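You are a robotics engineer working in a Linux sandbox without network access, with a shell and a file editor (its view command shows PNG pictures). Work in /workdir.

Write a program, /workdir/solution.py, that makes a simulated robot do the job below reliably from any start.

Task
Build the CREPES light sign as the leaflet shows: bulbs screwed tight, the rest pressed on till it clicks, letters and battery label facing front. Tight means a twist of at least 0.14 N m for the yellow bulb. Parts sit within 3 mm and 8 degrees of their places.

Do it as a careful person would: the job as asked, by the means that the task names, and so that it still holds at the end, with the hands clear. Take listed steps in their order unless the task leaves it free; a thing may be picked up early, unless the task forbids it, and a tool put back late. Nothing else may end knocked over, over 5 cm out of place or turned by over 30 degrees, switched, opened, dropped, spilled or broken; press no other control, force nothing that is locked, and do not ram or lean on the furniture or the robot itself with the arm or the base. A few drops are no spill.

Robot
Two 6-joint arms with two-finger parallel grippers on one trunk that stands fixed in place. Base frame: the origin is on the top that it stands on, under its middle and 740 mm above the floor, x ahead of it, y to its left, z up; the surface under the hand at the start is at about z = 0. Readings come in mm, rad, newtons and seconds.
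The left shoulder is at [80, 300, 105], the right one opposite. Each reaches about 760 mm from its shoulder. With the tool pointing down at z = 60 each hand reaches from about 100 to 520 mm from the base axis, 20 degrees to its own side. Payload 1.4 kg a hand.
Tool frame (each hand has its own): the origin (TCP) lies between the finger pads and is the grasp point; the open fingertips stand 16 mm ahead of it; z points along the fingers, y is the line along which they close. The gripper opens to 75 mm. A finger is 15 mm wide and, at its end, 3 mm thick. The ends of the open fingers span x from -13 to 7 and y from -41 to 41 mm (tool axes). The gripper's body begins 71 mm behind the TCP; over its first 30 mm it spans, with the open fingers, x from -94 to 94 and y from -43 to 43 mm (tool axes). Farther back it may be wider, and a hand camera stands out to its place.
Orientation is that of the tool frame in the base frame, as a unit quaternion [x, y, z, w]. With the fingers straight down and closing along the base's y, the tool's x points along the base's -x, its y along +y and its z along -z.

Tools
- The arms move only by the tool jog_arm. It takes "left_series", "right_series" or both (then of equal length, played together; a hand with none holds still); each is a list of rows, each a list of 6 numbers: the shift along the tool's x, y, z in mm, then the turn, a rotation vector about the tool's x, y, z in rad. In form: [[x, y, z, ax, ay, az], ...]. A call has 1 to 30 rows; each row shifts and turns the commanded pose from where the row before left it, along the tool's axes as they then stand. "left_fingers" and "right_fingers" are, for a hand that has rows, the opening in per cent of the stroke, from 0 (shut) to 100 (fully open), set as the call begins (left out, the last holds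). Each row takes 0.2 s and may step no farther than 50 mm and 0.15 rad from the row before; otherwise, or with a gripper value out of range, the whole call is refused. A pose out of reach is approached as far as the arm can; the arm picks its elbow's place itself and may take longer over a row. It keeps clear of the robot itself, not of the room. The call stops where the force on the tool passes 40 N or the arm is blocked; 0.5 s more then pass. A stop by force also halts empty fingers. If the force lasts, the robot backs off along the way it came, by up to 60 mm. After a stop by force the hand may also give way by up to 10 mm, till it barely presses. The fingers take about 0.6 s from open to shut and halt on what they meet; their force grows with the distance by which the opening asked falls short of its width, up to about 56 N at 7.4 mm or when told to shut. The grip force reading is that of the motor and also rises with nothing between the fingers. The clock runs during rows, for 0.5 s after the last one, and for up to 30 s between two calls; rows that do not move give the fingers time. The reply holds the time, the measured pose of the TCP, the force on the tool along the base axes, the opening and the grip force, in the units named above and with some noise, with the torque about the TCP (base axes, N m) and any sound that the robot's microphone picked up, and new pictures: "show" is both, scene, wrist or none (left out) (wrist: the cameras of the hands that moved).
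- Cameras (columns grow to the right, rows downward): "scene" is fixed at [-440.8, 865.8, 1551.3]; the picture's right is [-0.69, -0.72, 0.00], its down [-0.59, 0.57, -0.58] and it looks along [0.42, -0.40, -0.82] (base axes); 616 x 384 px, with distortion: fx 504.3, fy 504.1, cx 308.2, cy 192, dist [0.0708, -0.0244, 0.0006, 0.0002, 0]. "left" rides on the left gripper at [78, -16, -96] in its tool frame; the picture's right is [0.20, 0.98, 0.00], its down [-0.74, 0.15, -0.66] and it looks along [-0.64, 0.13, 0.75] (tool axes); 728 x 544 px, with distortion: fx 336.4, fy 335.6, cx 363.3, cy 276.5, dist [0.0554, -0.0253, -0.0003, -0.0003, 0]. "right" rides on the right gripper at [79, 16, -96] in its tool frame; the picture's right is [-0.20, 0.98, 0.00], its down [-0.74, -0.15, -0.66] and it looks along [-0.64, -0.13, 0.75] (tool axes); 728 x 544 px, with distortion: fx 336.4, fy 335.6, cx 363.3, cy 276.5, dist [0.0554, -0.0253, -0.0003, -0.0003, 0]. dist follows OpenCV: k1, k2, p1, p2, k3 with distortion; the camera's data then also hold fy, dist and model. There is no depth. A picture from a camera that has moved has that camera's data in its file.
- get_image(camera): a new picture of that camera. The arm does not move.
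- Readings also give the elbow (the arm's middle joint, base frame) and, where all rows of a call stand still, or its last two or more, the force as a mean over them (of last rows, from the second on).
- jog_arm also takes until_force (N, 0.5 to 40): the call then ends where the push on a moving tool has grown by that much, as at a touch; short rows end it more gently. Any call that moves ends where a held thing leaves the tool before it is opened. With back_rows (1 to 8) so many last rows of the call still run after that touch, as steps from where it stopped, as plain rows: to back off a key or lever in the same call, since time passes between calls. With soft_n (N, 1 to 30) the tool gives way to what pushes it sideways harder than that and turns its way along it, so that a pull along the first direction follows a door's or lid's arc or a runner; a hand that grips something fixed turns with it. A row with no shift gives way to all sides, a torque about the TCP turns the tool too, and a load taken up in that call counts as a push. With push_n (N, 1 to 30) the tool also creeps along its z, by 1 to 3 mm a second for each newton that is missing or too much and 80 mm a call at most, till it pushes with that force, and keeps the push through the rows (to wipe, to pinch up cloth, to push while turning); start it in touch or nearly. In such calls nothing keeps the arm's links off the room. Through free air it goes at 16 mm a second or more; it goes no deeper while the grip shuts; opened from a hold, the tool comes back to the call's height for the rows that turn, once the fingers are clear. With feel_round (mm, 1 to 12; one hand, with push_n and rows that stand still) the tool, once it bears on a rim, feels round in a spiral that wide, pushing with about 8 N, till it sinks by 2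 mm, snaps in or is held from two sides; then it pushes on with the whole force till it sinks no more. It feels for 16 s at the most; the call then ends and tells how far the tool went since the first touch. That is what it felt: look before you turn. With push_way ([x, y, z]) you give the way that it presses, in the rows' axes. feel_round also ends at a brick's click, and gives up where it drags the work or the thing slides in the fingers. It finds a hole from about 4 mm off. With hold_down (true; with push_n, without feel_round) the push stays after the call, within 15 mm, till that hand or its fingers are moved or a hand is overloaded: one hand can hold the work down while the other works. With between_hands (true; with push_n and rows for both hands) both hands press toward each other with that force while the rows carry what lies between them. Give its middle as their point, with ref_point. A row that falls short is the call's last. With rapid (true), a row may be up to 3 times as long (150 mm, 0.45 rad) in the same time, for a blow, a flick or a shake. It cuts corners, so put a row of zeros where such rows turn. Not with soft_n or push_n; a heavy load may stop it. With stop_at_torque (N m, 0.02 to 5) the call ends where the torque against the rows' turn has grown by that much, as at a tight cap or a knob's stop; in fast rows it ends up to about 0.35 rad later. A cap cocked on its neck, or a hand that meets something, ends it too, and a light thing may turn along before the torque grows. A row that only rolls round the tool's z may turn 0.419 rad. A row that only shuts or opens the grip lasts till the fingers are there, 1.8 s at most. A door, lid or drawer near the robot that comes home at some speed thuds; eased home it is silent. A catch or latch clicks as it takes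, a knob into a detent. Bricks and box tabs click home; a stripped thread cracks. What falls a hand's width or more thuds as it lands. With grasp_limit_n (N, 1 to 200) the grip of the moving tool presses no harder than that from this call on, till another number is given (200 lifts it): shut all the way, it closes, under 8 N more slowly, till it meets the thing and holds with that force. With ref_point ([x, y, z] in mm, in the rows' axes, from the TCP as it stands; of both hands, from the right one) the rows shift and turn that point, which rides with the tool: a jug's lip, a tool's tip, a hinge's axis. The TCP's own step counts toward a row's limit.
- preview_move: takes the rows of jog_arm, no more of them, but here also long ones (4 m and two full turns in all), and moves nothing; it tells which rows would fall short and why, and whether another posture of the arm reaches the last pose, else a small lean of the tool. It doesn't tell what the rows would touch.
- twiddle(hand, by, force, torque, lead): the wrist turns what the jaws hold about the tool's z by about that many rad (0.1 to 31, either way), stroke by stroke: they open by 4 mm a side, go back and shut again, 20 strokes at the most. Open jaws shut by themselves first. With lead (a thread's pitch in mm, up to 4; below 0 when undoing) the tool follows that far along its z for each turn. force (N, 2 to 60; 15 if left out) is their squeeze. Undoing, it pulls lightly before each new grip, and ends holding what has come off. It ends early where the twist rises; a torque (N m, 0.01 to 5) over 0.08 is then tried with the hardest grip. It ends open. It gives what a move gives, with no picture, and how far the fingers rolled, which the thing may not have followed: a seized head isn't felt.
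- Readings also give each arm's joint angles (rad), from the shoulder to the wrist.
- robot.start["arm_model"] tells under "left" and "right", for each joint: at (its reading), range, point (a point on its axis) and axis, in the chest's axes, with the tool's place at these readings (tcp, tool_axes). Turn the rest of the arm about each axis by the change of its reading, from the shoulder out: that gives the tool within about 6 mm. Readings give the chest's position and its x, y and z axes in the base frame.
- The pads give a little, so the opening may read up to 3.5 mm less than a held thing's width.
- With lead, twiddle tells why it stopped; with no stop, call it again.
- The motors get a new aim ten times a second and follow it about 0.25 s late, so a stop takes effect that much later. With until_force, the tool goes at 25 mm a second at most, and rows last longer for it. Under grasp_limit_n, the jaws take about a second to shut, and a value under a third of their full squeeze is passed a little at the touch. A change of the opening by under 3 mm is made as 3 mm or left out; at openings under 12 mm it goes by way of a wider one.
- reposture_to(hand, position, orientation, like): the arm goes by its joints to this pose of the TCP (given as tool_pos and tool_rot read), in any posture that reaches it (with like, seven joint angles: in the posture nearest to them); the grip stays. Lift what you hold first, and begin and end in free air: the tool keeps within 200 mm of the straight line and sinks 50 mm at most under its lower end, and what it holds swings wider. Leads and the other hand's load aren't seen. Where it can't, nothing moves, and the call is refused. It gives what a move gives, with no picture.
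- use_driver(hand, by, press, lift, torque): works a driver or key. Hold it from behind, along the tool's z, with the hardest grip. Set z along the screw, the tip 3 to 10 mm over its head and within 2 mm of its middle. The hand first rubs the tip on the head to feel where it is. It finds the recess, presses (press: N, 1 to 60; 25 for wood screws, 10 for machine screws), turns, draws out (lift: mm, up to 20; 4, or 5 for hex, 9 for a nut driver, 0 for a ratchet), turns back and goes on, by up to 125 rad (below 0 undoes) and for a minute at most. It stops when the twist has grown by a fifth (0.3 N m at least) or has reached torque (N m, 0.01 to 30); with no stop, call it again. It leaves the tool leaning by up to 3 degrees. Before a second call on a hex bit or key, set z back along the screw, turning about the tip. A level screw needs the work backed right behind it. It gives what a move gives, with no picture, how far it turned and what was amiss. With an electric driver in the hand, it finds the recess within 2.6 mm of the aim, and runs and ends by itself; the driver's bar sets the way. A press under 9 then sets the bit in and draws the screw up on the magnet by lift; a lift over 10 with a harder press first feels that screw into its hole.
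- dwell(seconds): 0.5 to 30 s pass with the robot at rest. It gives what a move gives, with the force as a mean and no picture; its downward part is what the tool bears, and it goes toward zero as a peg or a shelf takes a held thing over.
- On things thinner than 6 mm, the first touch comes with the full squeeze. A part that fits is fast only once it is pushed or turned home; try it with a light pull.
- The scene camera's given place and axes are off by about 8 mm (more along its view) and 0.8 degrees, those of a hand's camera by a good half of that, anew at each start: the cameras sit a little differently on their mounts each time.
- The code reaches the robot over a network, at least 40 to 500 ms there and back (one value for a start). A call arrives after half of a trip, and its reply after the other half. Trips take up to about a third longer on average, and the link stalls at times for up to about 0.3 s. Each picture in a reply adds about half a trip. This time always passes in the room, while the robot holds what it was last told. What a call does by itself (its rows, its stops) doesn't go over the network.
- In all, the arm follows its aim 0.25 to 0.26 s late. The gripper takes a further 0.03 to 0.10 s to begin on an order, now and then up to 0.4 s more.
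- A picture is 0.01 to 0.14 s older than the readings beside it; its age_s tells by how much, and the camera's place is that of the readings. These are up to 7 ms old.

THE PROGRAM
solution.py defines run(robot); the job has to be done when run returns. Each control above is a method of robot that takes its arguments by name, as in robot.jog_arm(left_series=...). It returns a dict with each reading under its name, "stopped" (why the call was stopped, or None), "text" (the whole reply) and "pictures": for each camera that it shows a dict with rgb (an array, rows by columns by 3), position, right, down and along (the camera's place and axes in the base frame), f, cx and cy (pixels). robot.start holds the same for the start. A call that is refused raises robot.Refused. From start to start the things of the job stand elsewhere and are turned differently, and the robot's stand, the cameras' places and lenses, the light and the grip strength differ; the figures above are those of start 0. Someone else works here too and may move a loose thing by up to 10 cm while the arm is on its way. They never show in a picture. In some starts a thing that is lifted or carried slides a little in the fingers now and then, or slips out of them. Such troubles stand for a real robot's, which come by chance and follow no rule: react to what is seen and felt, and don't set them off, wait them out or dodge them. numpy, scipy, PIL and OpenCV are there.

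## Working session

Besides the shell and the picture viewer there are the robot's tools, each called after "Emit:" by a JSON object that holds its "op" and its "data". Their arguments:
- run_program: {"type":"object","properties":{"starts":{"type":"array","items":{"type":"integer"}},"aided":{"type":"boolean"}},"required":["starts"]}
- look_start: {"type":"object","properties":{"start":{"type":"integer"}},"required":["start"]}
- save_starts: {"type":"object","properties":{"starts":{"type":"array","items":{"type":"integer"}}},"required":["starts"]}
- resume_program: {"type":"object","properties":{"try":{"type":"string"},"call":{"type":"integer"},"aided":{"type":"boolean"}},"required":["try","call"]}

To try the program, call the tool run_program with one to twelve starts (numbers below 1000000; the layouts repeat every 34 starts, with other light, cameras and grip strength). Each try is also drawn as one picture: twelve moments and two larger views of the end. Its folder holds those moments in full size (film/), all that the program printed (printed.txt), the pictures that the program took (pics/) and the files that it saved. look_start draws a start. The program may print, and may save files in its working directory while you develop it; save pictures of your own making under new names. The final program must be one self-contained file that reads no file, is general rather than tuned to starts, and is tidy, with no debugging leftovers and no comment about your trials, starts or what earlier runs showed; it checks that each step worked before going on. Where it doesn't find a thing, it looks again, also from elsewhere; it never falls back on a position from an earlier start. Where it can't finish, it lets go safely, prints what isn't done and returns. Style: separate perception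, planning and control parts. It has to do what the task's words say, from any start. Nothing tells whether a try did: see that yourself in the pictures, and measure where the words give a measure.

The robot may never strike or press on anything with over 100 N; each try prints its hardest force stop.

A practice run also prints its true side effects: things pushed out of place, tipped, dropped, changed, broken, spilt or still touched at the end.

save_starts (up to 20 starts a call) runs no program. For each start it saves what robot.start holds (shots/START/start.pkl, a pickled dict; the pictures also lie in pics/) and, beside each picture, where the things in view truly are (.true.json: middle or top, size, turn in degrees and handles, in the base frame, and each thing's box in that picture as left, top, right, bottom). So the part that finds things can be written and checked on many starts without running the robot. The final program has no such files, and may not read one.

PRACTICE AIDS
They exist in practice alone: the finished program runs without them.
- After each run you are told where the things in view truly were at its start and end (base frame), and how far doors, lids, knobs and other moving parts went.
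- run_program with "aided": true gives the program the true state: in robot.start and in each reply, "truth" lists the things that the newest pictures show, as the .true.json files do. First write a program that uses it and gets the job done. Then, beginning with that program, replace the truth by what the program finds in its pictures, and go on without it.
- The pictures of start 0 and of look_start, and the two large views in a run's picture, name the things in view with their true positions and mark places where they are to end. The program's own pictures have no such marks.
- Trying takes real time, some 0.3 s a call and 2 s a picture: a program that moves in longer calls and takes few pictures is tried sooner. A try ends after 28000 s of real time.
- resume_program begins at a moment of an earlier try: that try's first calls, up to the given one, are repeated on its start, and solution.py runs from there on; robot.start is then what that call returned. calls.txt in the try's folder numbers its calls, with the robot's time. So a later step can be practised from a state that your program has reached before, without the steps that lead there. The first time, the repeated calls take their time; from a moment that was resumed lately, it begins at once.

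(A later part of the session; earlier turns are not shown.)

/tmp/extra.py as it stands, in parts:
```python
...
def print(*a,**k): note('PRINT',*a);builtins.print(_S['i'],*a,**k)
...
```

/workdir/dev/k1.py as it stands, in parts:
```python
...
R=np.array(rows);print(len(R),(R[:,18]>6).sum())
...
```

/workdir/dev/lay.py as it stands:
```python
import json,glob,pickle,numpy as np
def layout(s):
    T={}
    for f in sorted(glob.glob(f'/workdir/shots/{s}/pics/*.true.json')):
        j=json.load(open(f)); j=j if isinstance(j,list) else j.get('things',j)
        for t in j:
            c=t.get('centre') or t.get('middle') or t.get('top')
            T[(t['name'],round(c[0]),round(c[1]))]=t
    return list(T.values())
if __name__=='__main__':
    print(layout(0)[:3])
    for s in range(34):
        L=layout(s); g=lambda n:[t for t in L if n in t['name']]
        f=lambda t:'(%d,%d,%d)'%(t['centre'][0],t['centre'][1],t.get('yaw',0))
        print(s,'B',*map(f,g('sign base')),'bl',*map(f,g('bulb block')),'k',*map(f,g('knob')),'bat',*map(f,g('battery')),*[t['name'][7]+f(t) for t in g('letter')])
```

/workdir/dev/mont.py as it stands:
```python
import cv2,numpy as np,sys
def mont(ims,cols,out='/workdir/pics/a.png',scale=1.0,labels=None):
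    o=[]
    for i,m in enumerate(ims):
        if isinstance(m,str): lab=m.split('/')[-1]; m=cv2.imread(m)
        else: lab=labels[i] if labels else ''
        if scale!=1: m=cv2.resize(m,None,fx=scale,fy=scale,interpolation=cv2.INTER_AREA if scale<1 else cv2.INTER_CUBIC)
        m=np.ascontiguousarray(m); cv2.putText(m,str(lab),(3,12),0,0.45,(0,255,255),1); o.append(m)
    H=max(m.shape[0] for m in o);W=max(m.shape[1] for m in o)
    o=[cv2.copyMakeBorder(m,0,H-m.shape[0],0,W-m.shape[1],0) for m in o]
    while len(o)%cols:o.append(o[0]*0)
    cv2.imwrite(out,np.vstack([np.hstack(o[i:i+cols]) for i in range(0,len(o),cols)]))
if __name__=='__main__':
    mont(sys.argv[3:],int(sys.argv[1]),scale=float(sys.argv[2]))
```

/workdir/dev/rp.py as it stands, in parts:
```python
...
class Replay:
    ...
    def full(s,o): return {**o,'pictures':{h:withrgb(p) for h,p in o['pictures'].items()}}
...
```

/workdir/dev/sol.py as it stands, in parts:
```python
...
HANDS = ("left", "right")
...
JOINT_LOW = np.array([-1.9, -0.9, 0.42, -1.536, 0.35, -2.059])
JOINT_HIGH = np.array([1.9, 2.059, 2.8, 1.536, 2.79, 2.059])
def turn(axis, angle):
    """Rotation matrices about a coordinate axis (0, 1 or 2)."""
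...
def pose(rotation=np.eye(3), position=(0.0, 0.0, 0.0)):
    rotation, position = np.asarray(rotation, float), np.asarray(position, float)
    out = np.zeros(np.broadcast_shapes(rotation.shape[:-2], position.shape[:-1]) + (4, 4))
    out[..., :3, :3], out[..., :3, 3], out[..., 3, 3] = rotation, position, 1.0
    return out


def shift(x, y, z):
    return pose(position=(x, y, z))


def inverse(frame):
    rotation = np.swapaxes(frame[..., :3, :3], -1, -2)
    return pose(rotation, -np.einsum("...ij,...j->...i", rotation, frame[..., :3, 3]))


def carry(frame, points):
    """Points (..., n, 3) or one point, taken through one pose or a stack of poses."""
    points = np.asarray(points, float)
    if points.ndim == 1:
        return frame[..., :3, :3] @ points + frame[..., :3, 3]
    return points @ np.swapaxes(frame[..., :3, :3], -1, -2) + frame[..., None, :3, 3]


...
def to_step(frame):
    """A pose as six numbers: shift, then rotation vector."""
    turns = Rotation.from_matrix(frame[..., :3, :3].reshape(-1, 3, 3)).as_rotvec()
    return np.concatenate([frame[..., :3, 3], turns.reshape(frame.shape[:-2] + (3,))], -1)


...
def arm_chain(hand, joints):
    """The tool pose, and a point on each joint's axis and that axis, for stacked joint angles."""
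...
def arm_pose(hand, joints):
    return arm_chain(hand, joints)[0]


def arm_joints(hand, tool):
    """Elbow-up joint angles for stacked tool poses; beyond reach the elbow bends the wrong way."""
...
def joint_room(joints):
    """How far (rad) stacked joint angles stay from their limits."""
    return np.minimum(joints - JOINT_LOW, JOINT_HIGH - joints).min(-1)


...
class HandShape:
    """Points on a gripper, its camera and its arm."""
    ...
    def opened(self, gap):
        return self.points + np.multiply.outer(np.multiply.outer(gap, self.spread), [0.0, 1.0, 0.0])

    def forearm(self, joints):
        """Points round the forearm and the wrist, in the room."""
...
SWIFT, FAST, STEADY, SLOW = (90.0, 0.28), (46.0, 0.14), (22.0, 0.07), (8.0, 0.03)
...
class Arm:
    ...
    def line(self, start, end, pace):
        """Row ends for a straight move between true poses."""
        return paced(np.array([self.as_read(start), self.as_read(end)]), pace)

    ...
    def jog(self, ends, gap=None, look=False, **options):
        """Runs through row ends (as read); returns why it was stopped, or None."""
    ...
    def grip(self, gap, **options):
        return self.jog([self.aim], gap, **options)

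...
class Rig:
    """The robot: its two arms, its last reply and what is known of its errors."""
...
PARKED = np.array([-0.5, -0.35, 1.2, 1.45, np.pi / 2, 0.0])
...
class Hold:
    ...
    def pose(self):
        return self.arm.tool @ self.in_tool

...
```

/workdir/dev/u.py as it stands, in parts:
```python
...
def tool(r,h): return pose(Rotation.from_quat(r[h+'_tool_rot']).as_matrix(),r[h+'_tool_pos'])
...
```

```bash
cd /workdir/dev && cat >> k1.py <<'E'
B=R[R[:,18]>6]
for b in B[np.argsort(-B[:,18])][:22]: print(b[19],'F %.0f'%b[18],'dq',(57.3*b[:6]).round(1),'tau',b[6:12].round(2))
E
python3 k1.py | tail -22; sed -n 1,40p ex.py; cat build.py
```

```text
810.5 F 27 dq [-0.2 -1.7 -0.3  4.4 -0.5 -1.1] tau [ -1.79 -10.18  -4.56   1.98  -0.26  -0.36]
810.5 F 23 dq [-0.2 -1.7 -0.1  4.3 -0.4 -1.6] tau [-1.68 -8.8  -3.73  1.96 -0.2  -0.36]
729.5 F 22 dq [ 0.4 -0.6 -0.9  1.2 -0.4  0.6] tau [-1.02 -5.81 -4.94 -0.09 -0.15  0.02]
800.0 F 19 dq [ 0.5 -0.4 -1.   1.5  1.3  0.4] tau [ 1.66 -3.96 -4.03  0.23  0.39  0.1 ]
900.0 F 18 dq [ -0.5  -0.8  -1.4 -10.4   0.8  -1.9] tau [-1.1  -6.93 -5.99 -2.59  0.37 -0.45]
810.0 F 18 dq [ 0.9 -0.4 -0.6  1.6 -0.4  0.6] tau [ 4.04 -3.97 -2.46  0.52 -0.03  0.06]
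913.0 F 16 dq [-0.3  0.  -0.5  0.9  0.1 -0.8] tau [-1.81 -1.78 -3.26  0.04 -0.2   0.05]
810.0 F 15 dq [ 0.7 -0.6 -0.1  0.8 -0.3  0.3] tau [ 3.73 -3.34 -2.66 -0.04 -0.05 -0.05]
913.0 F 15 dq [-0.3  0.2 -0.6  1.3 -0.4 -0.7] tau [-1.38 -1.66 -2.52  0.33 -0.33  0.04]
800.0 F 14 dq [-0.  -0.3 -0.7  3.3  1.8 -0.9] tau [-0.42 -3.26 -3.19  0.3   0.54 -0.14]
901.5 F 13 dq [ 0.2 -0.3 -0.8  1.4 -0.5 -0.1] tau [-0.02 -5.07 -3.1   0.15 -0.36 -0.01]
913.0 F 12 dq [-0.3 -0.5 -0.3  2.  -0.5 -0.7] tau [-1.3  -1.36 -2.38  0.07 -0.16  0.02]
813.0 F 12 dq [ 0.3 -0.6 -0.2  0.5  1.2  0.1] tau [ 1.74 -4.54 -3.18 -0.41  0.31 -0.08]
810.0 F 12 dq [ 0.4 -0.3 -0.1  0.5 -0.2  0.2] tau [ 2.77 -2.85 -2.39 -0.15  0.09 -0.03]
913.0 F 11 dq [-0.4 -0.4 -0.3  1.6 -0.  -0.9] tau [-1.06 -1.16 -1.19  0.55 -0.08 -0.09]
922.5 F 11 dq [-0.4 -0.2 -0.9 -4.2  1.7 -0.9] tau [-1.25 -4.49 -3.62 -1.03  0.59 -0.13]
905.0 F 10 dq [ 0.  -0.7  0.9 -0.5  0.6  0.3] tau [ 0.54 -3.81 -2.88 -0.44 -0.06 -0.07]
922.5 F 9 dq [ 0.3 -0.1 -0.7  1.2  0.1  0.3] tau [ 0.25 -1.47 -1.76  0.38  0.18 -0.02]
905.0 F 8 dq [-0.2 -0.8  1.1 -0.8 -0.5 -0.9] tau [ 0.41 -2.94 -2.51 -0.62 -0.35  0.02]
913.0 F 8 dq [ 0.1 -0.4 -0.2  0.6 -0.  -0.1] tau [ 0.4  -0.92 -1.58  0.2   0.09 -0.06]
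913.0 F 8 dq [-0.2 -0.2 -0.1  1.6 -0.4 -0.5] tau [-0.96 -0.87 -1.45  0.04 -0.01  0.04]
900.0 F 7 dq [-0.   0.  -0.1  0.2 -0.4 -0. ] tau [-1.12 -2.49 -2.14 -0.57 -0.08  0.16]
import pickle,sys
from kin import *
np.set_printoptions(precision=3,suppress=True,linewidth=170)
def camT(h):
    p,r,d,a=CAM[h]; return pose(Rot.from_matrix(np.array([r,d,a],float).T).as_matrix(),p)
def view(h,target,dist,elev,azim,rolls=(0,),up=0.3):
    """camera at dist from the target; azim = direction it looks along (deg); target shown `up` rad above the picture centre"""
    e,a=np.radians(elev),np.radians(azim)
    z=np.array([np.cos(e)*np.cos(a),np.cos(e)*np.sin(a),-np.sin(e)])
    x=np.array([-np.sin(a),np.cos(a),0]); y=np.cross(z,x)
    best=None
    for r in rolls:
        R=np.array([x,y,z]).T@rz(np.radians(r))@rx(-up)
        T=pose(R,np.array(target)-dist*z)@inv(camT(h))
        m=margin(ik(h,T))
        if best is None or m>best[0]: best=(m,T,r)
    return best
class Rec:
    def __init__(s,robot): s.r=robot; s.log=[('start',{},robot.start)]; s.last=robot.start
    def __call__(s,name,**kw):
        out=getattr(s.r,name)(**kw); s.log.append((name,kw,out))
        if 'left_tool_pos' in out: s.last=out
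        return out
    def save(s): pickle.dump(s.log,open('log.pkl','wb'))
    def go(s,h,T):
        q=ik(h,T); 
        return s('reposture_to',hand=h,position=T[:3,3].tolist(),orientation=Rot.from_matrix(T[:3,:3]).as_quat().tolist(),like=[q[0],q[1],0.0,*q[2:]])
def rows_to(A,Bt,step=25,turn=0.12):
    from scipy.spatial.transform import Slerp
    rv=Rot.from_matrix(A[:3,:3].T@Bt[:3,:3]).as_rotvec();d=Bt[:3,3]-A[:3,3]
    n=max(1,int(np.ceil(max(np.linalg.norm(d)/step,np.linalg.norm(rv)/turn))));rows=[]
    for i in range(n):
        Rk=A[:3,:3]@Rot.from_rotvec(rv*i/n).as_matrix(); rows.append([*(Rk.T@d/n),*(rv/n)])
    return np.array(rows).tolist()
import glob,sys
def build(extra=None,out='/workdir/dev/sol.py'):
    parts=[open(f).read().strip('\n') for f in sorted(glob.glob('/workdir/src/*.py'))]
    if extra: parts.append(open(extra).read())
    open(out,'w').write('\n\n\n'.join(parts)+'\n')
if __name__=='__main__':
    build()
    if len(sys.argv)>1: build(None if sys.argv[1]=='final' else sys.argv[1],'/workdir/solution.py')
```

```bash
cd /workdir/dev && cat > k2.py <<'E'
from u import *
from scipy.optimize import least_squares
D=[]
def tau(o,h):
    T=tool(o,h);q=arm_joints(h,T);_,P,A=arm_chain(h,q);F=np.array(o[h+'_wrist_force']);M=np.array(o[h+'_torque'])
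    return q,np.sum(A*(np.cross((T[:3,3]-P)/1000,F)+M),1)
for f in sorted(glob.glob('/workdir/runs/00[7-9]*/log.pkl')):
    L=pickle.load(open(f,'rb'));ref=None
    for i,(n,kw,o) in enumerate(L):
        if 'push_n' in kw and not any('out of reach' in k for k in o) and 'feel_round' not in kw and 'soft_n' not in kw:
            h=[h for h in HANDS if h+'_series' in kw][0]
            if np.abs(kw[h+'_series']).max()>1e-3: continue
            if 'push_n' not in L[i-1][1]: ref=L[i-1][2]
            if ref is None or kw['push_n']<5: continue
            way=tool(ref,h)[:3,:3]@np.array(kw.get('push_way',[0,0,1]))
            D.append((f[14:26],i,h,*tau(ref,h),*tau(o,h),way,norm(o[h+'_wrist_force'])))
def res(x):
    K=np.exp(x[:6]);r=[]
    for d,s in zip(D,x[6:]):
        _,_,h,q0,t0,q1,t1,way,F=d
        cmd=arm_joints(h,shift(*way*s)@arm_pose(h,q0))
        r.append(((q1-cmd)-(t1-t0)/K)*57.3*[3,3,3,1,1,1])
    return np.ravel(r)
x=least_squares(res,np.r_[np.log([250,250,250,15,15,15]),np.full(len(D),10.)],loss='soft_l1').x
print(len(D),np.exp(x[:6]))
for d,s,r in zip(D,x[6:],res(x).reshape(-1,6)): print(d[0],d[1],'F %.0f s %.0f'%(d[-1],s),'dtau',(d[6]-d[4]).round(1),'res',(r/[3,3,3,1,1,1]).round(1))
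E
python3 k2.py
```

```text
23 [ 537.1   372.65 1020.56  377.86   15.38  287.9 ]
007_start29/ 19 F 7 s 21 dtau [ 0.9 -3.6 -1.8  0.2  0.2  0.1] res [ 0.1  0.   0.   0.  -0.3  0. ]
007_start29/ 20 F 14 s 27 dtau [ 2.1 -6.8 -3.3  0.3  0.3  0.1] res [ 0.   0.1  0.   0.2 -0.2  0.1]
007_start29/ 21 F 20 s 33 dtau [ 2.9 -9.2 -3.9  1.1  0.5  0.2] res [ 0.2  0.3  0.   0.3 -0.1  0.1]
007_start29/ 22 F 29 s 46 dtau [  4.  -13.3  -5.8   1.3   1.    0.3] res [ 0.2  0.5  0.1  0.9 -0.7  0. ]
007_start29/ 53 F 7 s 17 dtau [-0.2 -2.6 -1.9  0.  -0.3  0. ] res [ 0.1 -0.2  0.   0.4  0.9 -0. ]
007_start29/ 54 F 13 s 20 dtau [-1.4 -4.8 -3.7 -0.1 -0.1  0. ] res [ 0.2 -0.1  0.   0.5  0.   0.1]
007_start29/ 55 F 23 s 27 dtau [-2.  -8.  -5.7  0.2 -0.5 -0.1] res [ 0.1 -0.1  0.   0.4  0.1 -0. ]
007_start29/ 56 F 28 s 35 dtau [-2.7 -9.7 -6.9  0.2 -0.6 -0.1] res [ 0.2 -0.1  0.1  0.7  0.4  0.1]
008_start10/ 47 F 7 s 2 dtau [ 0.1 -0.9 -0.6  0.   0.  -0. ] res [-0.1  0.1  0.   0.1 -0.2 -0.1]
008_start10/ 48 F 12 s 6 dtau [ 0.4 -2.5 -1.3  0.3  0.1  0.1] res [-0.1 -0.   0.   0.3 -0.2 -0.2]
008_start10/ 49 F 16 s 14 dtau [ 0.3 -4.  -2.3  0.6  0.1  0.1] res [-0.  -0.2  0.1  0.4 -0.4 -0.1]
009_start1/l 49 F 13 s 16 dtau [-2.  -4.4 -2.1  0.3 -0.3 -0. ] res [ 0.1 -0.2 -0.1 -0.5 -0.9  0.3]
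009_start1/l 50 F 21 s 26 dtau [-3.7 -7.7 -3.9  0.3 -0.8  0. ] res [-0.   0.1 -0.1 -0.9 -1.1  0.6]
009_start1/l 51 F 26 s 38 dtau [-4.4 -9.8 -4.6  0.6 -1.3 -0. ] res [-0.   0.  -0.1 -1.2 -1.3  0.9]
009_start13/ 40 F 17 s 8 dtau [ 0.8 -5.5 -4.2  0.1  0.2  0. ] res [-0.1  0.4 -0.   0.5 -0.6 -0.1]
009_start13/ 109 F 9 s 5 dtau [ 0.1  0.7  1.1  0.5  0.1 -0.1] res [-0.  -0.1  0.  -0.1 -0.3  0. ]
009_start22/ 54 F 12 s 11 dtau [-0.8 -3.5 -1.4  0.9  0.1  0.1] res [ 0.1 -0.4 -0.1 -0.1 -0.3  0.1]
009_start22/ 77 F 16 s 10 dtau [ 0.2 -5.3 -2.9  0.4 -0.2  0.1] res [-0.1 -0.2  0.   0.3  0.8 -0.1]
009_start22/ 78 F 19 s 16 dtau [ 0.1 -6.3 -3.5  0.7 -0.3  0.1] res [-0.1 -0.4 -0.   0.   0.6  0.2]
009_start3/l 32 F 14 s 14 dtau [-0.5 -4.1 -1.5  0.8  0.1 -0.1] res [ 0.  -0.4  0.   0.3 -0.5 -0. ]
009_start3/l 99 F 14 s 15 dtau [-0.7 -5.3 -2.3  0.5  0.   0.1] res [ 0.1 -0.1 -0.1 -0.7 -0.3 -0.2]
009_start3/l 100 F 22 s 25 dtau [-0.9 -9.1 -4.2  0.4 -0.   0.1] res [ 0.1 -0.2 -0.1 -1.1 -0.4 -0. ]
009_start3/l 101 F 27 s 36 dtau [ -0.5 -11.3  -5.    0.5  -0.2   0.2] res [ 0.   0.1 -0.1 -1.9 -0.  -0. ]
```

```bash
cd /workdir/dev && python3 - <<'E'
from lay import *
for t in layout(0): print(t['name'],t['centre'],t['size'])
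E
cat > x3.py <<'E'
import pickle
def run(robot):
    rig=Rig(robot);rng=np.random.default_rng(1);out=[]
    arm=rig.arms['right'];q0=arm.joints
    n=0
    while n<260:
        q=rng.uniform(JOINT_LOW+.05,JOINT_HIGH-.05);T=arm_pose('right',q);p=T[:3,3]
        if not(12<p[2]<220 and T[2,2]<-.3): continue
        pts=carry(T,arm.shape.opened(60.));pts=np.vstack([pts,arm.shape.forearm(q)])
        if pts[:,2].min()<0: continue
        d0=np.hypot(*pts[:,:2].T).min();d1=norm(pts[:,:2]-[60,-300],axis=1).min()
        if n%2==0 and not(d0<70 and d1>110) or n%2 and not(d1<70 and d0>130): continue
        mid=q.copy();mid[0]=q[0]*.55 if n%2==0 else q[0];mid[1:4]=(q0[1:4]*.45+q[1:4]*.55) if n%2 else q[1:4]
        path=np.vstack([np.linspace(q0,mid,9)[1:],np.linspace(mid,q,23)[1:]]);P=arm_pose('right',np.vstack([q0,path]))
        r=robot.preview_move(right_series=to_step(inverse(P[:-1])@P[1:]).tolist());out.append((path,r['text']));n+=1
    log=[]
    def rec(tag): log.append((tag,arm.aim.copy(),{k:v for k,v in rig.reply.items() if k!='pictures'}))
    arm.grip(0.0)
    for k,(x,y,lean,side) in enumerate([(430,-400,0,0),(430,-400,30,0),(430,-400,20,25),(400,-400,-15,-25)]):
        T=pose(turn(0,np.radians(side))@turn(1,np.pi-np.radians(lean)),(x,y,60))
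        arm.jog(arm.line(arm.tool,T,FAST));rec((k,'free'))
        T=shift(0,0,-35)@T;arm.jog(arm.line(arm.tool,T,SLOW));rec((k,'free'))
        T=shift(0,0,-10)@T;q=arm_joints('right',T);_,P,A=arm_chain('right',q)
        for F in (0,6,12,18,24,12,0):
            tau=np.sum(A*np.cross((carry(T,[0,0,15.])-P)/1000,[0,0,-F]),1)
            if arm.jog([arm_pose('right',q+tau/[300,300,300,25,15,15])]*3): print('stop',k,F);break
            rec((k,F))
        arm.jog(arm.line(arm.tool,shift(0,0,50)@T,SLOW))
    pickle.dump((out,log),open('x3.pkl','wb'))
E
cd /workdir; python3 dev/build.py dev/x3.py
```

```text
sign base [206.0, 38.0, 37.0] [420.0, 150.0, 73.0]
yellow bulb [428.0, -90.0, 37.0] [39.0, 39.0, 66.0]
yellow bulb [504.0, -87.0, 37.0] [39.0, 39.0, 66.0]
yellow bulb [431.0, -166.0, 37.0] [39.0, 39.0, 66.0]
yellow bulb [507.0, -163.0, 37.0] [39.0, 39.0, 66.0]
dimmer knob [271.0, -280.0, 11.0] [28.0, 28.0, 21.0]
battery pack [304.0, -379.0, 14.0] [40.0, 28.0, 75.0]
letter c block [502.0, 217.0, 13.0] [50.0, 30.0, 87.0]
letter r block [403.0, 273.0, 13.0] [50.0, 30.0, 87.0]
letter e block [172.0, 409.0, 13.0] [50.0, 30.0, 87.0]
letter p block [672.0, 334.0, 13.0] [50.0, 30.0, 87.0]
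letter e block [236.0, 532.0, 13.0] [50.0, 30.0, 87.0]
letter s block [427.0, 468.0, 13.0] [50.0, 30.0, 87.0]
bulb block [468.0, -126.0, 11.0] [124.0, 124.0, 22.0]
sugar box [707.0, -420.0, 27.0] [170.0, 112.0, 54.0]
leaflet [672.0, 29.0, 133.0] [420.0, 193.0, 265.0]
```

```bash
cd /workdir && sed -i 's/(430,-400,0,0),(430,-400,30,0),(430,-400,20,25),(400,-400,-15,-25)/(460,-400,0,0),(480,-400,30,0),(480,-400,20,25),(440,-400,-12,-25)/' dev/x3.py && python3 dev/build.py dev/x3.py
```

```text
(no output)
```

Emit:
{"op": "run_program", "data": {"starts": [0]}}

```text
start 0: the program ran to its end; ended at 125 s after 301 calls; force stops 0; side effects: none; picture: runs/010_start0/film.png
truly, at the start (base frame, mm): sign base middle [206.0, 38.0, 37.0], turned -84.0 degrees; yellow bulb middle [428.0, -90.0, 37.0], turned -88.0 degrees; yellow bulb middle [504.0, -87.0, 37.0], turned -88.0 degrees; yellow bulb middle [431.0, -166.0, 37.0], turned -88.0 degrees; yellow bulb middle [507.0, -163.0, 37.0], turned -88.0 degrees; dimmer knob middle [271.0, -280.0, 11.0], turned 136.0 degrees; battery pack middle [304.0, -379.0, 14.0], turned -81.0 degrees; letter c block middle [502.0, 217.0, 13.0], turned -159.0 degrees; letter r block middle [403.0, 273.0, 13.0], turned -168.0 degrees; letter e block middle [172.0, 409.0, 13.0], turned 118.0 degrees; letter p block middle [672.0, 334.0, 13.0], turned -146.0 degrees; letter e block middle [236.0, 532.0, 13.0], turned 40.0 degrees; letter s block middle [427.0, 468.0, 13.0], turned 88.0 degrees; bulb block middle [468.0, -126.0, 11.0], turned -88.0 degrees; sugar box middle [707.0, -420.0, 27.0], turned -95.0 degrees; leaflet middle [672.0, 29.0, 133.0], turned -88.0 degrees
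truly, at the end (base frame, mm): sign base middle [206.0, 38.0, 37.0], turned -84.0 degrees; yellow bulb middle [428.0, -90.0, 37.0], turned -88.0 degrees; yellow bulb middle [504.0, -87.0, 37.0], turned -88.0 degrees; yellow bulb middle [431.0, -166.0, 37.0], turned -88.0 degrees; yellow bulb middle [507.0, -163.0, 37.0], turned -88.0 degrees; dimmer knob middle [271.0, -280.0, 11.0], turned 136.0 degrees; battery pack middle [304.0, -379.0, 14.0], turned -81.0 degrees; letter c block middle [502.0, 217.0, 13.0], turned -159.0 degrees; letter r block middle [403.0, 273.0, 13.0], turned -168.0 degrees; letter e block middle [172.0, 409.0, 13.0], turned 118.0 degrees; letter p block middle [672.0, 334.0, 13.0], turned -146.0 degrees; letter e block middle [236.0, 532.0, 13.0], turned 40.0 degrees; letter s block middle [427.0, 468.0, 13.0], turned 88.0 degrees; sugar box middle [707.0, -420.0, 27.0], turned -95.0 degrees; bulb block middle [468.0, -126.0, 11.0], turned -88.0 degrees; leaflet middle [672.0, 29.0, 133.0], turned -88.0 degrees
```

```bash
cd /workdir/dev && cat > k3.py <<'E'
from u import *
import re
out,log=pickle.load(open('../runs/010_start0/x3.pkl','rb'));h='right'
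R=[]
for tag,aim,o in log:
    T=tool(o,h);q=arm_joints(h,T);_,P,A=arm_chain(h,q);F=np.array(o[h+'_wrist_force']);M=np.array(o[h+'_torque'])
    tau=np.sum(A*(np.cross((T[:3,3]-P)/1000,F)+M),1);dq=q-arm_joints(h,aim)
    print(tag,T[:3,3].round(1),'F',F,'dq',(57.3*dq).round(1),'tau',tau.round(1),[k[:25] for k in o if 'reach' in k]);R.append(np.r_[dq,tau])
print(out[0][1][:600])
E
python3 k3.py
```

```text
(0, 'free') [ 459.7 -399.5   60.6] F [-3.4  0.9 -0.3] dq [ 0.  -0.4  0.5 -0.3 -0.   0.3] tau [-0.   0.3  0.9  0.9 -0.   0.1] []
(0, 'free') [ 459.8 -399.4   27.2] F [ 0.9 -0.7  0. ] dq [ 0.  -0.4  0.2  0.  -0.   0.2] tau [-0.2 -0.1 -0.2 -0.2  0.1 -0. ] []
(0, 0) [ 460.4 -399.3   16.5] F [ 0.2 -0.6  1.5] dq [ 0.1 -0.2  0.  -0.  -0.   0.2] tau [-0.2 -0.6 -0.4 -0.   0.1 -0. ] []
(0, 6) [ 460.3 -398.8   14.9] F [-2.  -0.7  6.4] dq [ 0.1 -0.3 -0.5  0.8  0.1  0.1] tau [-0.5 -2.3 -0.8  0.7  0.2  0. ] []
(0, 12) [ 460.1 -398.8   14.4] F [ 4.  -1.2 14.1] dq [ 0.1 -0.8 -0.6  1.3  0.4  0.1] tau [-0.1 -5.9 -4.  -0.3  0.2 -0. ] []
(0, 18) [ 460.1 -399.1   13.4] F [ 3.  -0.9 20.2] dq [ 0.  -1.1 -0.7  1.7  0.5  0.1] tau [-0.1 -8.1 -4.9  0.3  0.2 -0. ] []
(0, 24) [ 458.6 -398.3   11.8] F [ 1.8 -1.4 24. ] dq [ 0.1 -1.6 -0.6  2.2  0.8  0.2] tau [-0.4 -9.5 -5.4  0.7  0.3 -0.1] []
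(0, 12) [ 460.  -399.6   14.2] F [-0.7  0.  12.3] dq [-0.1 -0.8 -0.4  1.1  0.2  0.2] tau [-0.  -4.7 -2.3  0.7  0.2 -0. ] []
(0, 0) [ 460.4 -399.5   15.7] F [-0.9 -0.3  1.9] dq [ 0.1 -0.1 -0.   0.  -0.   0.2] tau [-0.2 -0.7 -0.2  0.3  0.1 -0. ] []
(1, 'free') [ 479.9 -400.    58. ] F [ 2.3 -0.8 -0.1] dq [ 0.2  0.4 -0.3  0.3  0.5  0. ] tau [-0.1 -0.1 -0.7 -0.5  0.1 -0. ] []
(1, 'free') [ 479.2 -399.4   25.6] F [0.4 0.  1.3] dq [ 0.2 -0.1 -0.2  0.5  0.4  0.1] tau [ 0.  -0.6 -0.5 -0.2 -0.  -0. ] []
(1, 0) [ 478.8 -399.7   14.7] F [-0.7 -0.2  0.6] dq [ 0.1 -0.  -0.   0.3  0.2  0. ] tau [-0.2 -0.2  0.   0.1  0.1 -0. ] []
(1, 6) [ 478.2 -399.4   13.1] F [-1.5  0.1  9.8] dq [ 0.1 -0.3 -0.3 -0.9  0.   0. ] tau [-0.1 -3.8 -2.5 -0.4 -0.1  0. ] []
(1, 12) [ 477.4 -399.5   12.5] F [-1.5 -0.4 15.8] dq [-0.1 -0.9 -0.3 -2.3 -0.7  0. ] tau [-0.3 -6.3 -4.4 -0.9 -0.  -0. ] []
(1, 18) [ 477.1 -398.8   11.1] F [-2.6  0.2 21. ] dq [-0.1 -1.2 -0.7 -3.4 -1.1  0.1] tau [-0.2 -8.3 -5.5 -1.  -0.2  0. ] []
(1, 24) [ 475.3 -397.6    8.5] F [-4.5  0.5 23.9] dq [ 0.  -1.5 -0.9 -4.5 -1.3  0.1] tau [-0.2 -9.3 -5.7 -0.8 -0.2  0. ] []
(1, 12) [ 478.  -397.8   12.2] F [-4.3  0.3 12.8] dq [ 0.1 -0.7 -0.7 -1.9 -0.9  0.1] tau [-0.3 -4.9 -2.5 -0.  -0.   0. ] []
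(1, 0) [ 479.3 -398.7   14.6] F [-0.8 -0.8  0.3] dq [-0.   0.2 -0.3  0.6 -0.5 -0.1] tau [-0.4 -0.1  0.1  0.1  0.1 -0. ] []
(2, 'free') [ 479.6 -401.2   60.9] F [-2.2  1.4 -0.2] dq [-0.1 -0.3  0.2 -0.2  0.3  0. ] tau [ 0.4  0.1  0.7  0.5 -0.   0. ] []
(2, 'free') [ 479.2 -400.5   26.7] F [ 0.1 -0.3  1.4] dq [ 0.  -0.3  0.1  0.2  0.4  0.2] tau [-0.1 -0.6 -0.4 -0.  -0.1  0. ] []
(2, 0) [ 479.3 -400.2   16.6] F [0.6 0.5 0.1] dq [ 0.  -0.3  0.   0.2  0.3  0.1] tau [ 0.3 -0.1 -0.1 -0.1 -0.1  0. ] []
(2, 6) [ 477.1 -403.    10.3] F [-2.2  1.7  0.8] dq [-0.   0.1 -0.5  0.5 -0.5  0.2] tau [ 0.5 -0.1  0.6  0.6 -0.2  0.1] []
(2, 12) [ 476.6 -402.5    8.6] F [ 0.  -0.9 10.7] dq [-0.1 -0.3 -0.4  0.1 -2.7  0.6] tau [-0.4 -4.4 -2.7 -0.  -0.6  0.2] []
(2, 18) [ 475.8 -402.8    7.9] F [ 0.8 -0.9 15.4] dq [-0.2 -0.8 -0.4 -0.1 -4.5  1. ] tau [-0.3 -6.3 -3.9 -0.1 -1.1  0.3] []
(2, 24) [ 475.4 -402.7    6.6] F [-1.5 -0.7 19.1] dq [-0.2 -1.2 -0.5 -0.3 -6.2  1.5] tau [-0.4 -7.5 -4.1  0.4 -1.3  0.3] []
(2, 12) [ 476.7 -402.5    8.7] F [-1.3  0.7  7.6] dq [-0.1 -0.1 -0.8  0.6 -2.6  0.6] tau [ 0.2 -2.9 -1.3  0.4 -0.6  0.2] []
(2, 0) [ 479.  -399.9   12.3] F [ 1.9 -0.8 -0.8] dq [ 0.   0.5 -0.2  0.3  0.3  0.1] tau [-0.1  0.1 -0.4 -0.5  0.1 -0.1] []
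(3, 'free') [ 440.6 -399.5   61. ] F [1.3 0.3 0.6] dq [ 0.  -0.5  0.4 -0.5 -0.3 -0.3] tau [ 0.2 -0.3 -0.4 -0.2  0.   0. ] []
(3, 'free') [ 439.6 -399.    26.4] F [ 1.  -0.4  1.3] dq [ 0.1 -0.6  0.5 -0.3 -0.3 -0.3] tau [-0.1 -0.6 -0.5 -0.1  0.1 -0. ] []
(3, 0) [ 438.1 -399.9   20.4] F [ 5.4  2.9 10. ] dq [ 0.2 -1.2  0.9 -0.   0.4 -0.2] tau [ 1.7 -4.2 -3.1 -0.4  0.2 -0.1] []
(3, 6) [ 439.  -399.4   18.8] F [ 1.7  2.2 13.8] dq [ 0.2 -1.1  0.3  1.4  1.9 -0.7] tau [ 1.  -5.3 -2.8  0.7  0.6 -0.1] []
(3, 12) [ 439.1 -398.9   17.8] F [ 1.5  1.8 18.1] dq [ 0.2 -1.3 -0.1  2.6  3.5 -1.1] tau [ 0.8 -6.9 -3.4  1.1  1.  -0.2] []
(3, 18) [ 438.6 -398.8   16.8] F [ 2.9  2.8 24.4] dq [ 0.2 -1.6 -0.3  4.   5.2 -1.5] tau [ 1.4 -9.4 -4.8  1.3  1.3 -0.3] []
(3, 24) [ 437.9 -398.5   15.3] F [ 1.9  2.7 26.8] dq [ 0.2 -1.6 -0.7  5.5  6.9 -1.9] tau [  1.2 -10.2  -5.    1.8   1.5  -0.3] []
(3, 12) [ 438.9 -399.2   17.9] F [ 4.2  3.2 19.4] dq [ 0.3 -1.4  0.1  2.5  3.8 -1.1] tau [ 1.6 -7.6 -4.3  0.7  0.9 -0.2] []
(3, 0) [ 438.3 -400.2   20.6] F [-1.5  1.7  6.7] dq [ 0.2 -0.6  0.   0.8  0.6 -0.2] tau [ 0.5 -2.3 -0.7  0.9  0.2 -0.1] []
every row is in reach
```

```bash
cd /workdir/dev && cat > k4.py <<'E'
from u import *
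import re,collections
out,log=pickle.load(open('../runs/010_start0/x3.pkl','rb'));h='right';S=HandShape(h)
print(collections.Counter(re.sub(r'[\d.]+','N',t)[:110] for p,t in out).most_common(6))
def feat(q):
    T,P,_=arm_chain(h,q);pts=carry(T,S.opened(75.));fa=S.forearm(q)
    r=[]
    for c in ([0,0],[60,-300]):
        d=norm(pts[:,:2]-c,axis=1);k=d.argmin();e=norm(fa[:,:2]-c,axis=1)
        r+=[d[k],pts[k,2],S.points[k,2],e.min(),fa[e.argmin(),2]]
    return np.array(r)
A=[[],[]];free=[[],[]]
for n,(path,t) in enumerate(out):
    m=re.search(r"row (\d+)[^;]*body",t)
    if m: k=int(m.group(1))-1;A[n%2].append(feat(path[max(k-1,0)]))
    elif 'every row' in t: free[n%2].append(feat(path[-1]))
for j in (0,1):
    a=np.array(A[j]);f=np.array(free[j]);print(len(a),len(f));c=5*j
    print(a[np.argsort(-a[:,c])][:16].round());print('pct',np.percentile(a[:,c],[10,50,90]))
    if len(f): print('free',f[np.argsort(f[:,c])][:5].round())
E
python3 k4.py
```

```text
[('every row is in reach', 167), ('right hand would fall short: row N, N, N, N, N, N, N, N, N (row N: the arm would meet the other arm; short by ', 7), ('right hand would fall short: row N, N, N, N, N, N, N, N, N, N (row N: the arm would meet the other arm; short ', 7), ('right hand would fall short: row N, N, N, N, N, N, N, N, N, N, N, N, N (row N: the arm would meet the other ar', 7), ("right hand would fall short: row N, N, N, N, N (row N: the arm would meet the robot's body; short by N mm and ", 5), ('right hand would fall short: row N, N, N, N, N, N, N, N, N, N, N, N (row N: the arm would meet the other arm; ', 5)]
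25 48
[[ 242.  167.  -66.  120.  260.  476.  159. -195.  242.  260.]
 [ 143.  130.  -55.  117.  251.  408.   44.  -66.  254.  251.]
 [ 142.  130.  -66.   83.  262.  420.  130.  -66.  258.  262.]
 [ 132.  180. -105.  129.  254.  371.  141. -195.  165.  293.]
 [ 112.  140.  -55.  105.  262.  387.   48.  -66.  240.  262.]
 [  56.  146. -195.   34.  159.  322.  110. -195.  124.  300.]
 [  54.   26.   16.  162.  240.  154.   34. -105.  128.  315.]
 [  44.   89.  -66.   32.  303.  334.   78.  -55.  170.  319.]
 [  41.  177.  -88.  128.  257.  286.  194. -105.  133.  320.]
 [  41.   69. -105.   67.  297.  277.   81. -105.  165.  317.]
 [  40.  176. -195.   27.  279.  275.   57. -105.  120.  330.]
 [  35.  203. -195.   12.  262.  309.  176. -121.  119.  332.]
 [  33.  201. -195.   15.  247.  339.  201. -195.  122.  328.]
 [  24.  113. -105.   59.  277.  321.  113. -105.  165.  317.]
 [  23.  117.  -69.   73.  266.  150.  127.  -88.  118.  326.]
 [  22.  210. -195.   12.  306.  249.   93. -105.  126.  338.]]
pct [ 12.57  33.46 138.35]
free [[  18.  292. -100.   20.  429.  262.  271. -105.  128.  378.]
 [  19.  165. -103.   15.  327.  250.  155. -105.  126.  346.]
 [  22.  122.    9.  123.  291.  211.  188. -105.  164.  315.]
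 [  28.  131.   -5.   92.  288.  240.  180. -105.  199.  303.]
 [  28.  286. -105.   60.  330.  323.  286. -105.  215.  316.]]
11 119
[[  34.  285. -105.  149.  357.  218.  209.  -66.   73.  364.]
 [ 360.  157. -105.  210.  326.   80.  130.  -66.    7.  280.]
 [ 366.  139. -105.  382.  322.   69.  139. -105.   78.  322.]
 [ 366.  155. -105.  353.  332.   60.  155. -105.   51.  332.]
 [ 195.  129. -195.  205.  185.   59.   89.  -66.   56.  322.]
 [ 355.  144. -105.  326.  343.   58.  144. -105.   49.  343.]
 [ 273.  166. -105.  327.  317.   58.   24.   16.   89.  317.]
 [ 183.   82.   16.  265.  340.   57.  147. -105.   16.  340.]
 [ 346.   73.   16.  393.  321.   53.   73.   16.   98.  321.]
 [ 165.  289. -195.  189.  344.   42.  153. -105.   13.  288.]
 [ 114.  153.    9.  223.  254.   39.  211. -105.   33.  339.]]
pct [41.59 58.09 79.64]
free [[ 331.  229. -121.  213.  320.   26.  229. -121.    7.  331.]
 [ 320.  195. -105.  244.  339.   27.  195. -105.   20.  331.]
 [ 323.  144.  -66.  251.  328.   49.  159. -101.    3.  303.]
 [ 360.  166. -105.  326.  342.   56.  166. -105.   22.  342.]
 [ 281.  331. -195.  265.  346.   59.  341. -195.    7.  346.]]
```

```bash
cd /workdir/dev && cat > x3.py <<'E'
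import pickle
def run(robot):
    rig=Rig(robot);rng=np.random.default_rng(1);out=[]
    a=rig.arms['left'];a.jog(a.way(np.linspace(a.joints,PARKED,20)))
    arm=rig.arms['right'];q0=arm.joints
    E=np.radians([[103.4,-10,141.7,67.5,119.4,-56.6],[84.2,18.6,135.1,82.7,132.7,-25.5]])
    for n in range(300):
        while True:
            q=E[n%2]+(n>1)*rng.normal(size=6)*np.radians([12,8,8,10,12,35])
            if joint_room(q)>0 and carry(arm_pose('right',q),arm.shape.opened(75.))[:,2].min()>0 or n<2: break
        mid=q.copy();mid[1]-=.35;mid[2]-=.35;mid[4]=1.6
        path=np.vstack([np.linspace(q0,mid,9)[1:],np.linspace(mid,q,9)[1:]]);P=arm_pose('right',np.vstack([q0,path]))
        r=robot.preview_move(right_series=to_step(inverse(P[:-1])@P[1:]).tolist());out.append((path,r['text']))
    pickle.dump(out,open('x3.pkl','wb'))
E
cd /workdir; python3 dev/build.py dev/x3.py
```

```text
(no output)
```

Emit:
{"op": "run_program", "data": {"starts": [22]}}

```text
start 22: the program ran to its end; ended at 67 s after 301 calls; force stops 0; side effects: none; picture: runs/011_start22/film.png
truly, at the start (base frame, mm): sign base middle [362.0, 50.0, 37.0], turned -90.0 degrees; yellow bulb middle [351.0, -245.0, 37.0], turned -75.0 degrees; yellow bulb middle [425.0, -225.0, 37.0], turned -75.0 degrees; yellow bulb middle [371.0, -318.0, 37.0], turned -75.0 degrees; yellow bulb middle [444.0, -299.0, 37.0], turned -75.0 degrees; dimmer knob middle [639.0, -301.0, 11.0], turned -46.0 degrees; battery pack middle [189.0, 38.0, 14.0], turned 151.0 degrees; letter c block middle [473.0, 398.0, 13.0], turned -142.0 degrees; letter r block middle [680.0, 303.0, 13.0], turned 128.0 degrees; letter e block middle [240.0, 532.0, 13.0], turned 59.0 degrees; letter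 p block middle [566.0, 307.0, 13.0], turned 1.0 degrees; letter e block middle [261.0, 388.0, 13.0], turned 72.0 degrees; letter s block middle [490.0, 6.0, 13.0], turned -68.0 degrees; bulb block middle [398.0, -272.0, 11.0], turned -75.0 degrees; sugar box middle [707.0, -470.0, 27.0], turned -95.0 degrees; leaflet middle [672.0, 6.0, 133.0], turned -92.0 degrees
truly, at the end (base frame, mm): sign base middle [362.0, 50.0, 37.0], turned -90.0 degrees; yellow bulb middle [351.0, -245.0, 37.0], turned -75.0 degrees; yellow bulb middle [425.0, -225.0, 37.0], turned -75.0 degrees; yellow bulb middle [371.0, -318.0, 37.0], turned -75.0 degrees; yellow bulb middle [444.0, -299.0, 37.0], turned -75.0 degrees; dimmer knob middle [639.0, -301.0, 11.0], turned -46.0 degrees; battery pack middle [189.0, 38.0, 14.0], turned 151.0 degrees; letter c block middle [473.0, 398.0, 13.0], turned -142.0 degrees; letter r block middle [680.0, 303.0, 13.0], turned 128.0 degrees; letter e block middle [240.0, 532.0, 13.0], turned 59.0 degrees; letter p block middle [566.0, 307.0, 13.0], turned 1.0 degrees; letter e block middle [261.0, 388.0, 13.0], turned 72.0 degrees; letter s block middle [490.0, 6.0, 13.0], turned -68.0 degrees; bulb block middle [398.0, -272.0, 11.0], turned -75.0 degrees; sugar box middle [707.0, -470.0, 27.0], turned -95.0 degrees; leaflet middle [672.0, 6.0, 133.0], turned -92.0 degrees
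```

```bash
cd /workdir/dev && cat > k4.py <<'E'
from u import *
import re,collections
out=pickle.load(open('../runs/011_start22/x3.pkl','rb'));h='right';S=HandShape(h)
print(out[0][1][:200]);print(out[1][1][:200])
X=[];Y=[]
for n,(path,t) in enumerate(out):
    m=re.search(r"\(row (\d+): ([^;]*)",t)
    if m and 'body' not in m.group(2): continue
    k=int(m.group(1))-1 if m else len(path)
    if k>0: X.append(path[k-1]);Y.append(0)
    if m: X.append(path[k]);Y.append(1)
X=np.array(X);Y=np.array(Y);print(len(Y),Y.sum())
T,P,_=arm_chain(h,X)
def seg(p,c,top): return norm(np.concatenate([p[...,:2]-c,np.maximum(p[...,2:]-top,0)],-1),axis=-1)
def score(d,name):
    o=np.argsort(d);e=np.cumsum(1-Y[o])+(Y.sum()-np.cumsum(Y[o]));k=e.argmin();return e[k],name,round(d[o][k]),round(d[Y==1].max())
res=[]
G=np.mgrid[-100:101:20,-80:81:20,-200:21:20].reshape(3,-1).T.astype(float);W=carry(T,G)
for c,nm in (([0,0],'post'),([60,-300],'foot')):
    for top in (40,70,100,130,160,600):
        D=seg(W,c,top)
        res+=[score(D[:,i],(nm,top,G[i])) for i in range(len(G))]
        res+=[score(seg(P[:,3]*s+P[:,2]*(1-s),c,top),(nm,top,'fore',s)) for s in (.5,.75,1)]+[score(seg(P[:,4],c,top),(nm,top,'wrist'))]
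        res.append(score(seg(carry(T,S.opened(75.)),c,top).min(1),(nm,top,'all')))
for r in sorted(res,key=lambda r:r[0])[:8]: print(r)
print([r for r in res if isinstance(r[1][2],str) and r[1][2]=='all'])
E
python3 k4.py
```

```text
every row is in reach
right hand would fall short: row 16 (row 16: the arm would meet the robot's body; short by 11.0 mm and 0.105 rad; no clear posture reaches the last pose from here; it does with the tool turned by [0.0
456 157
(np.int64(124), ('foot', 100, array([ -40.,  -40., -120.])), 197, 366)
(np.int64(124), ('foot', 100, array([ -40.,  -20., -100.])), 171, 344)
(np.int64(124), ('foot', 100, array([-40., -20., -80.])), 162, 336)
(np.int64(125), ('foot', 100, array([ -40.,  -40., -100.])), 186, 357)
(np.int64(125), ('foot', 130, array([-60., -40., -80.])), 171, 352)
(np.int64(126), ('foot', 40, array([-20.,   0., -40.])), 150, 329)
(np.int64(126), ('foot', 100, array([ -60.,  -60., -100.])), 199, 383)
(np.int64(126), ('foot', 130, array([ -60.,  -60., -100.])), 195, 372)
[(np.int64(155), ('post', 40, 'all'), 87, 208), (np.int64(153), ('post', 70, 'all'), 71, 189), (np.int64(150), ('post', 100, 'all'), 43, 173), (np.int64(152), ('post', 130, 'all'), 14, 161), (np.int64(148), ('post', 160, 'all'), 40, 154), (np.int64(154), ('post', 600, 'all'), 6, 153), (np.int64(135), ('foot', 40, 'all'), 91, 257), (np.int64(133), ('foot', 70, 'all'), 91, 241), (np.int64(132), ('foot', 100, 'all'), 71, 234), (np.int64(136), ('foot', 130, 'all'), 69, 221), (np.int64(138), ('foot', 160, 'all'), 70, 207), (np.int64(141), ('foot', 600, 'all'), 66, 184)]
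```

```bash
cd /workdir/dev && cat >> k4.py <<'E'
print('greedy')
pts={}
for g in np.mgrid[-100:101:25,-60:61:30,-200:21:25].reshape(3,-1).T.astype(float): pts[tuple(g)]=carry(T,g)
for s in (.25,.5,.75,1): pts['fore',s]=P[:,3]*s+P[:,2]*(1-s)
pts['wrist']=P[:,4]
names=list(pts);W=np.stack([pts[n] for n in names],1)
left=Y==1
for it in range(5):
    best=[]
    for cx,cy,top in product(range(-80,121,20),list(range(-340,-259,20))+list(range(-120,61,20)),(0,40,80,120,160,250,600)):
        D=seg(W,[cx,cy],top);thr=np.sort(D[Y==0],0)[1];cov=(D[left]<thr).sum(0);k=cov.argmax();best.append((cov[k],cx,cy,top,k,thr[k]))
    best.sort(key=lambda b:-b[0])
    for b in best[:3]: print(left.sum(),b[:4],np.array(names[b[4]],dtype=object),round(b[5]))
    b=best[0];left&=~(seg(W[:,b[4]],b[1:3],b[3])<b[5])
print(np.degrees(X[Y==1]).mean(0),np.degrees(X[Y==0]).mean(0))
E
python3 k4.py | sed -n '/greedy/,$p'
```

```text
greedy
157 (np.int64(26), 60, -280, 80) [np.float64(-25.0) np.float64(0.0) np.float64(-75.0)] 125
157 (np.int64(25), 40, -340, 80) [np.float64(-50.0) np.float64(-30.0) np.float64(-75.0)] 204
157 (np.int64(25), 60, -320, 40) [np.float64(-25.0) np.float64(-30.0) np.float64(-100.0)] 210
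131 (np.int64(15), -80, -40, 120) [np.float64(-50.0) np.float64(30.0) np.float64(-25.0)] 103
131 (np.int64(15), -80, 0, 80) [np.float64(-25.0) np.float64(0.0) np.float64(-25.0)] 163
131 (np.int64(15), -80, 0, 120) [np.float64(-25.0) np.float64(0.0) np.float64(-50.0)] 156
116 (np.int64(14), 60, -340, 80) [np.float64(-100.0) np.float64(60.0) np.float64(-50.0)] 108
116 (np.int64(14), 60, -340, 120) [np.float64(-75.0) np.float64(30.0) np.float64(-50.0)] 135
116 (np.int64(14), 60, -340, 160) [np.float64(-75.0) np.float64(30.0) np.float64(-50.0)] 135
102 (np.int64(13), 20, -260, 40) [np.float64(0.0) np.float64(30.0) np.float64(-75.0)] 127
102 (np.int64(13), 40, -260, 0) [np.float64(-25.0) np.float64(60.0) np.float64(-25.0)] 99
102 (np.int64(12), 20, -280, 0) [np.float64(-25.0) np.float64(60.0) np.float64(-50.0)] 130
89 (np.int64(10), -60, -40, 160) wrist 106
89 (np.int64(9), -80, -40, 0) [np.float64(-75.0) np.float64(0.0) np.float64(-150.0)] 180
89 (np.int64(9), -80, -20, 160) [np.float64(-50.0) np.float64(0.0) np.float64(-175.0)] 124
[ 93.91  -6.8  132.15  74.69 110.11 -37.35] [ 88.69  -3.18 130.92  74.67 117.34 -41.01]
```

```bash
cd /workdir/dev && sed -i '/^res=\[\]/,$d' k4.py && cat >> k4.py <<'E'
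d1=seg(carry(T,[-25,0,-75.]),[60,-300],80);d2=np.minimum(seg(P[:,4],[0,0],600),seg(P[:,3],[0,0],600));d3=seg(carry(T,[-25,0,-50.]),[0,0],120)
import matplotlib;matplotlib.use('Agg');import matplotlib.pyplot as plt
f,a=plt.subplots(1,3,figsize=(13,4))
for ax,(u,v) in zip(a,((d1,d2),(d1,d3),(57.3*X[:,2],57.3*X[:,1]))): ax.scatter(u,v,c=Y,cmap='coolwarm',s=9)
plt.tight_layout();plt.savefig('../pics/a.png',dpi=80)
print(collections.Counter(re.sub(r'[\d.]+','N',re.search(r"\(row \d+: ([^;]*)",t).group(1)) for p,t in out if 'short' in t))
print(collections.Counter(int(re.search(r"\(row (\d+): ([^;]*)",t).group(1)) for p,t in out if 'body' in t))
E
python3 k4.py 2>&1 | tail -3
```

```text
    import matplotlib;matplotlib.use('Agg');import matplotlib.pyplot as plt
    ^^^^^^^^^^^^^^^^^
ModuleNotFoundError: No module named 'matplotlib'
```

```bash
cd /workdir/dev && sed -i '/^import matplotlib/,/^plt.tight/d' k4.py && cat >> k4.py <<'E'
e1=[0,120,140,160,180,200,240,999];e2=[0,70,90,110,130,160,999]
for a,b in zip(e1,e1[1:]): print(a,['%d/%d'%(Y[m].sum(),m.sum()) for c,d in zip(e2,e2[1:]) for m in [(d1>=a)&(d1<b)&(d2>=c)&(d2<d)]])
m=(Y==1)&(d1>180)&(d2>110)
for x,t in list(zip(X[m],T[m]))[:10]: print(np.degrees(x).round(),t[:3,3].round(),carry(t,[90,16,-105.]).round())
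E
python3 k4.py 2>&1 | tail -20
```

```text
every row is in reach
right hand would fall short: row 16 (row 16: the arm would meet the robot's body; short by 11.0 mm and 0.105 rad; no clear posture reaches the last pose from here; it does with the tool turned by [0.0
456 157
Counter({"the arm would meet the robot's body": 157, 'joint N at its end (N is at the shoulder)': 1})
Counter({15: 26, 16: 25, 8: 23, 13: 19, 12: 18, 14: 16, 11: 11, 10: 10, 9: 9})
0 ['0/0', '0/0', '0/0', '0/0', '0/0', '1/1']
120 ['0/0', '2/2', '3/4', '2/2', '7/7', '3/3']
140 ['3/5', '5/12', '6/13', '11/23', '17/38', '9/19']
160 ['4/9', '6/16', '8/30', '9/27', '11/39', '3/22']
180 ['9/18', '4/15', '2/13', '0/9', '1/11', '0/5']
200 ['13/25', '2/11', '3/16', '0/9', '0/5', '0/4']
240 ['3/8', '2/9', '5/18', '2/4', '1/2', '0/2']
[ 90. -19. 137.  61. 132.  -8.] [ 177. -162.   99.] [ 104. -255.  173.]
[109. -29. 127.  54.  92. -65.] [ 26. -57. 146.] [ 125. -126.  214.]
[105. -23. 123.  60.  92. -79.] [ 44. -52. 139.] [141. -96. 229.]
[105. -24. 122.  59.  95. -68.] [ 49. -53. 150.] [ 139. -121.  233.]
```

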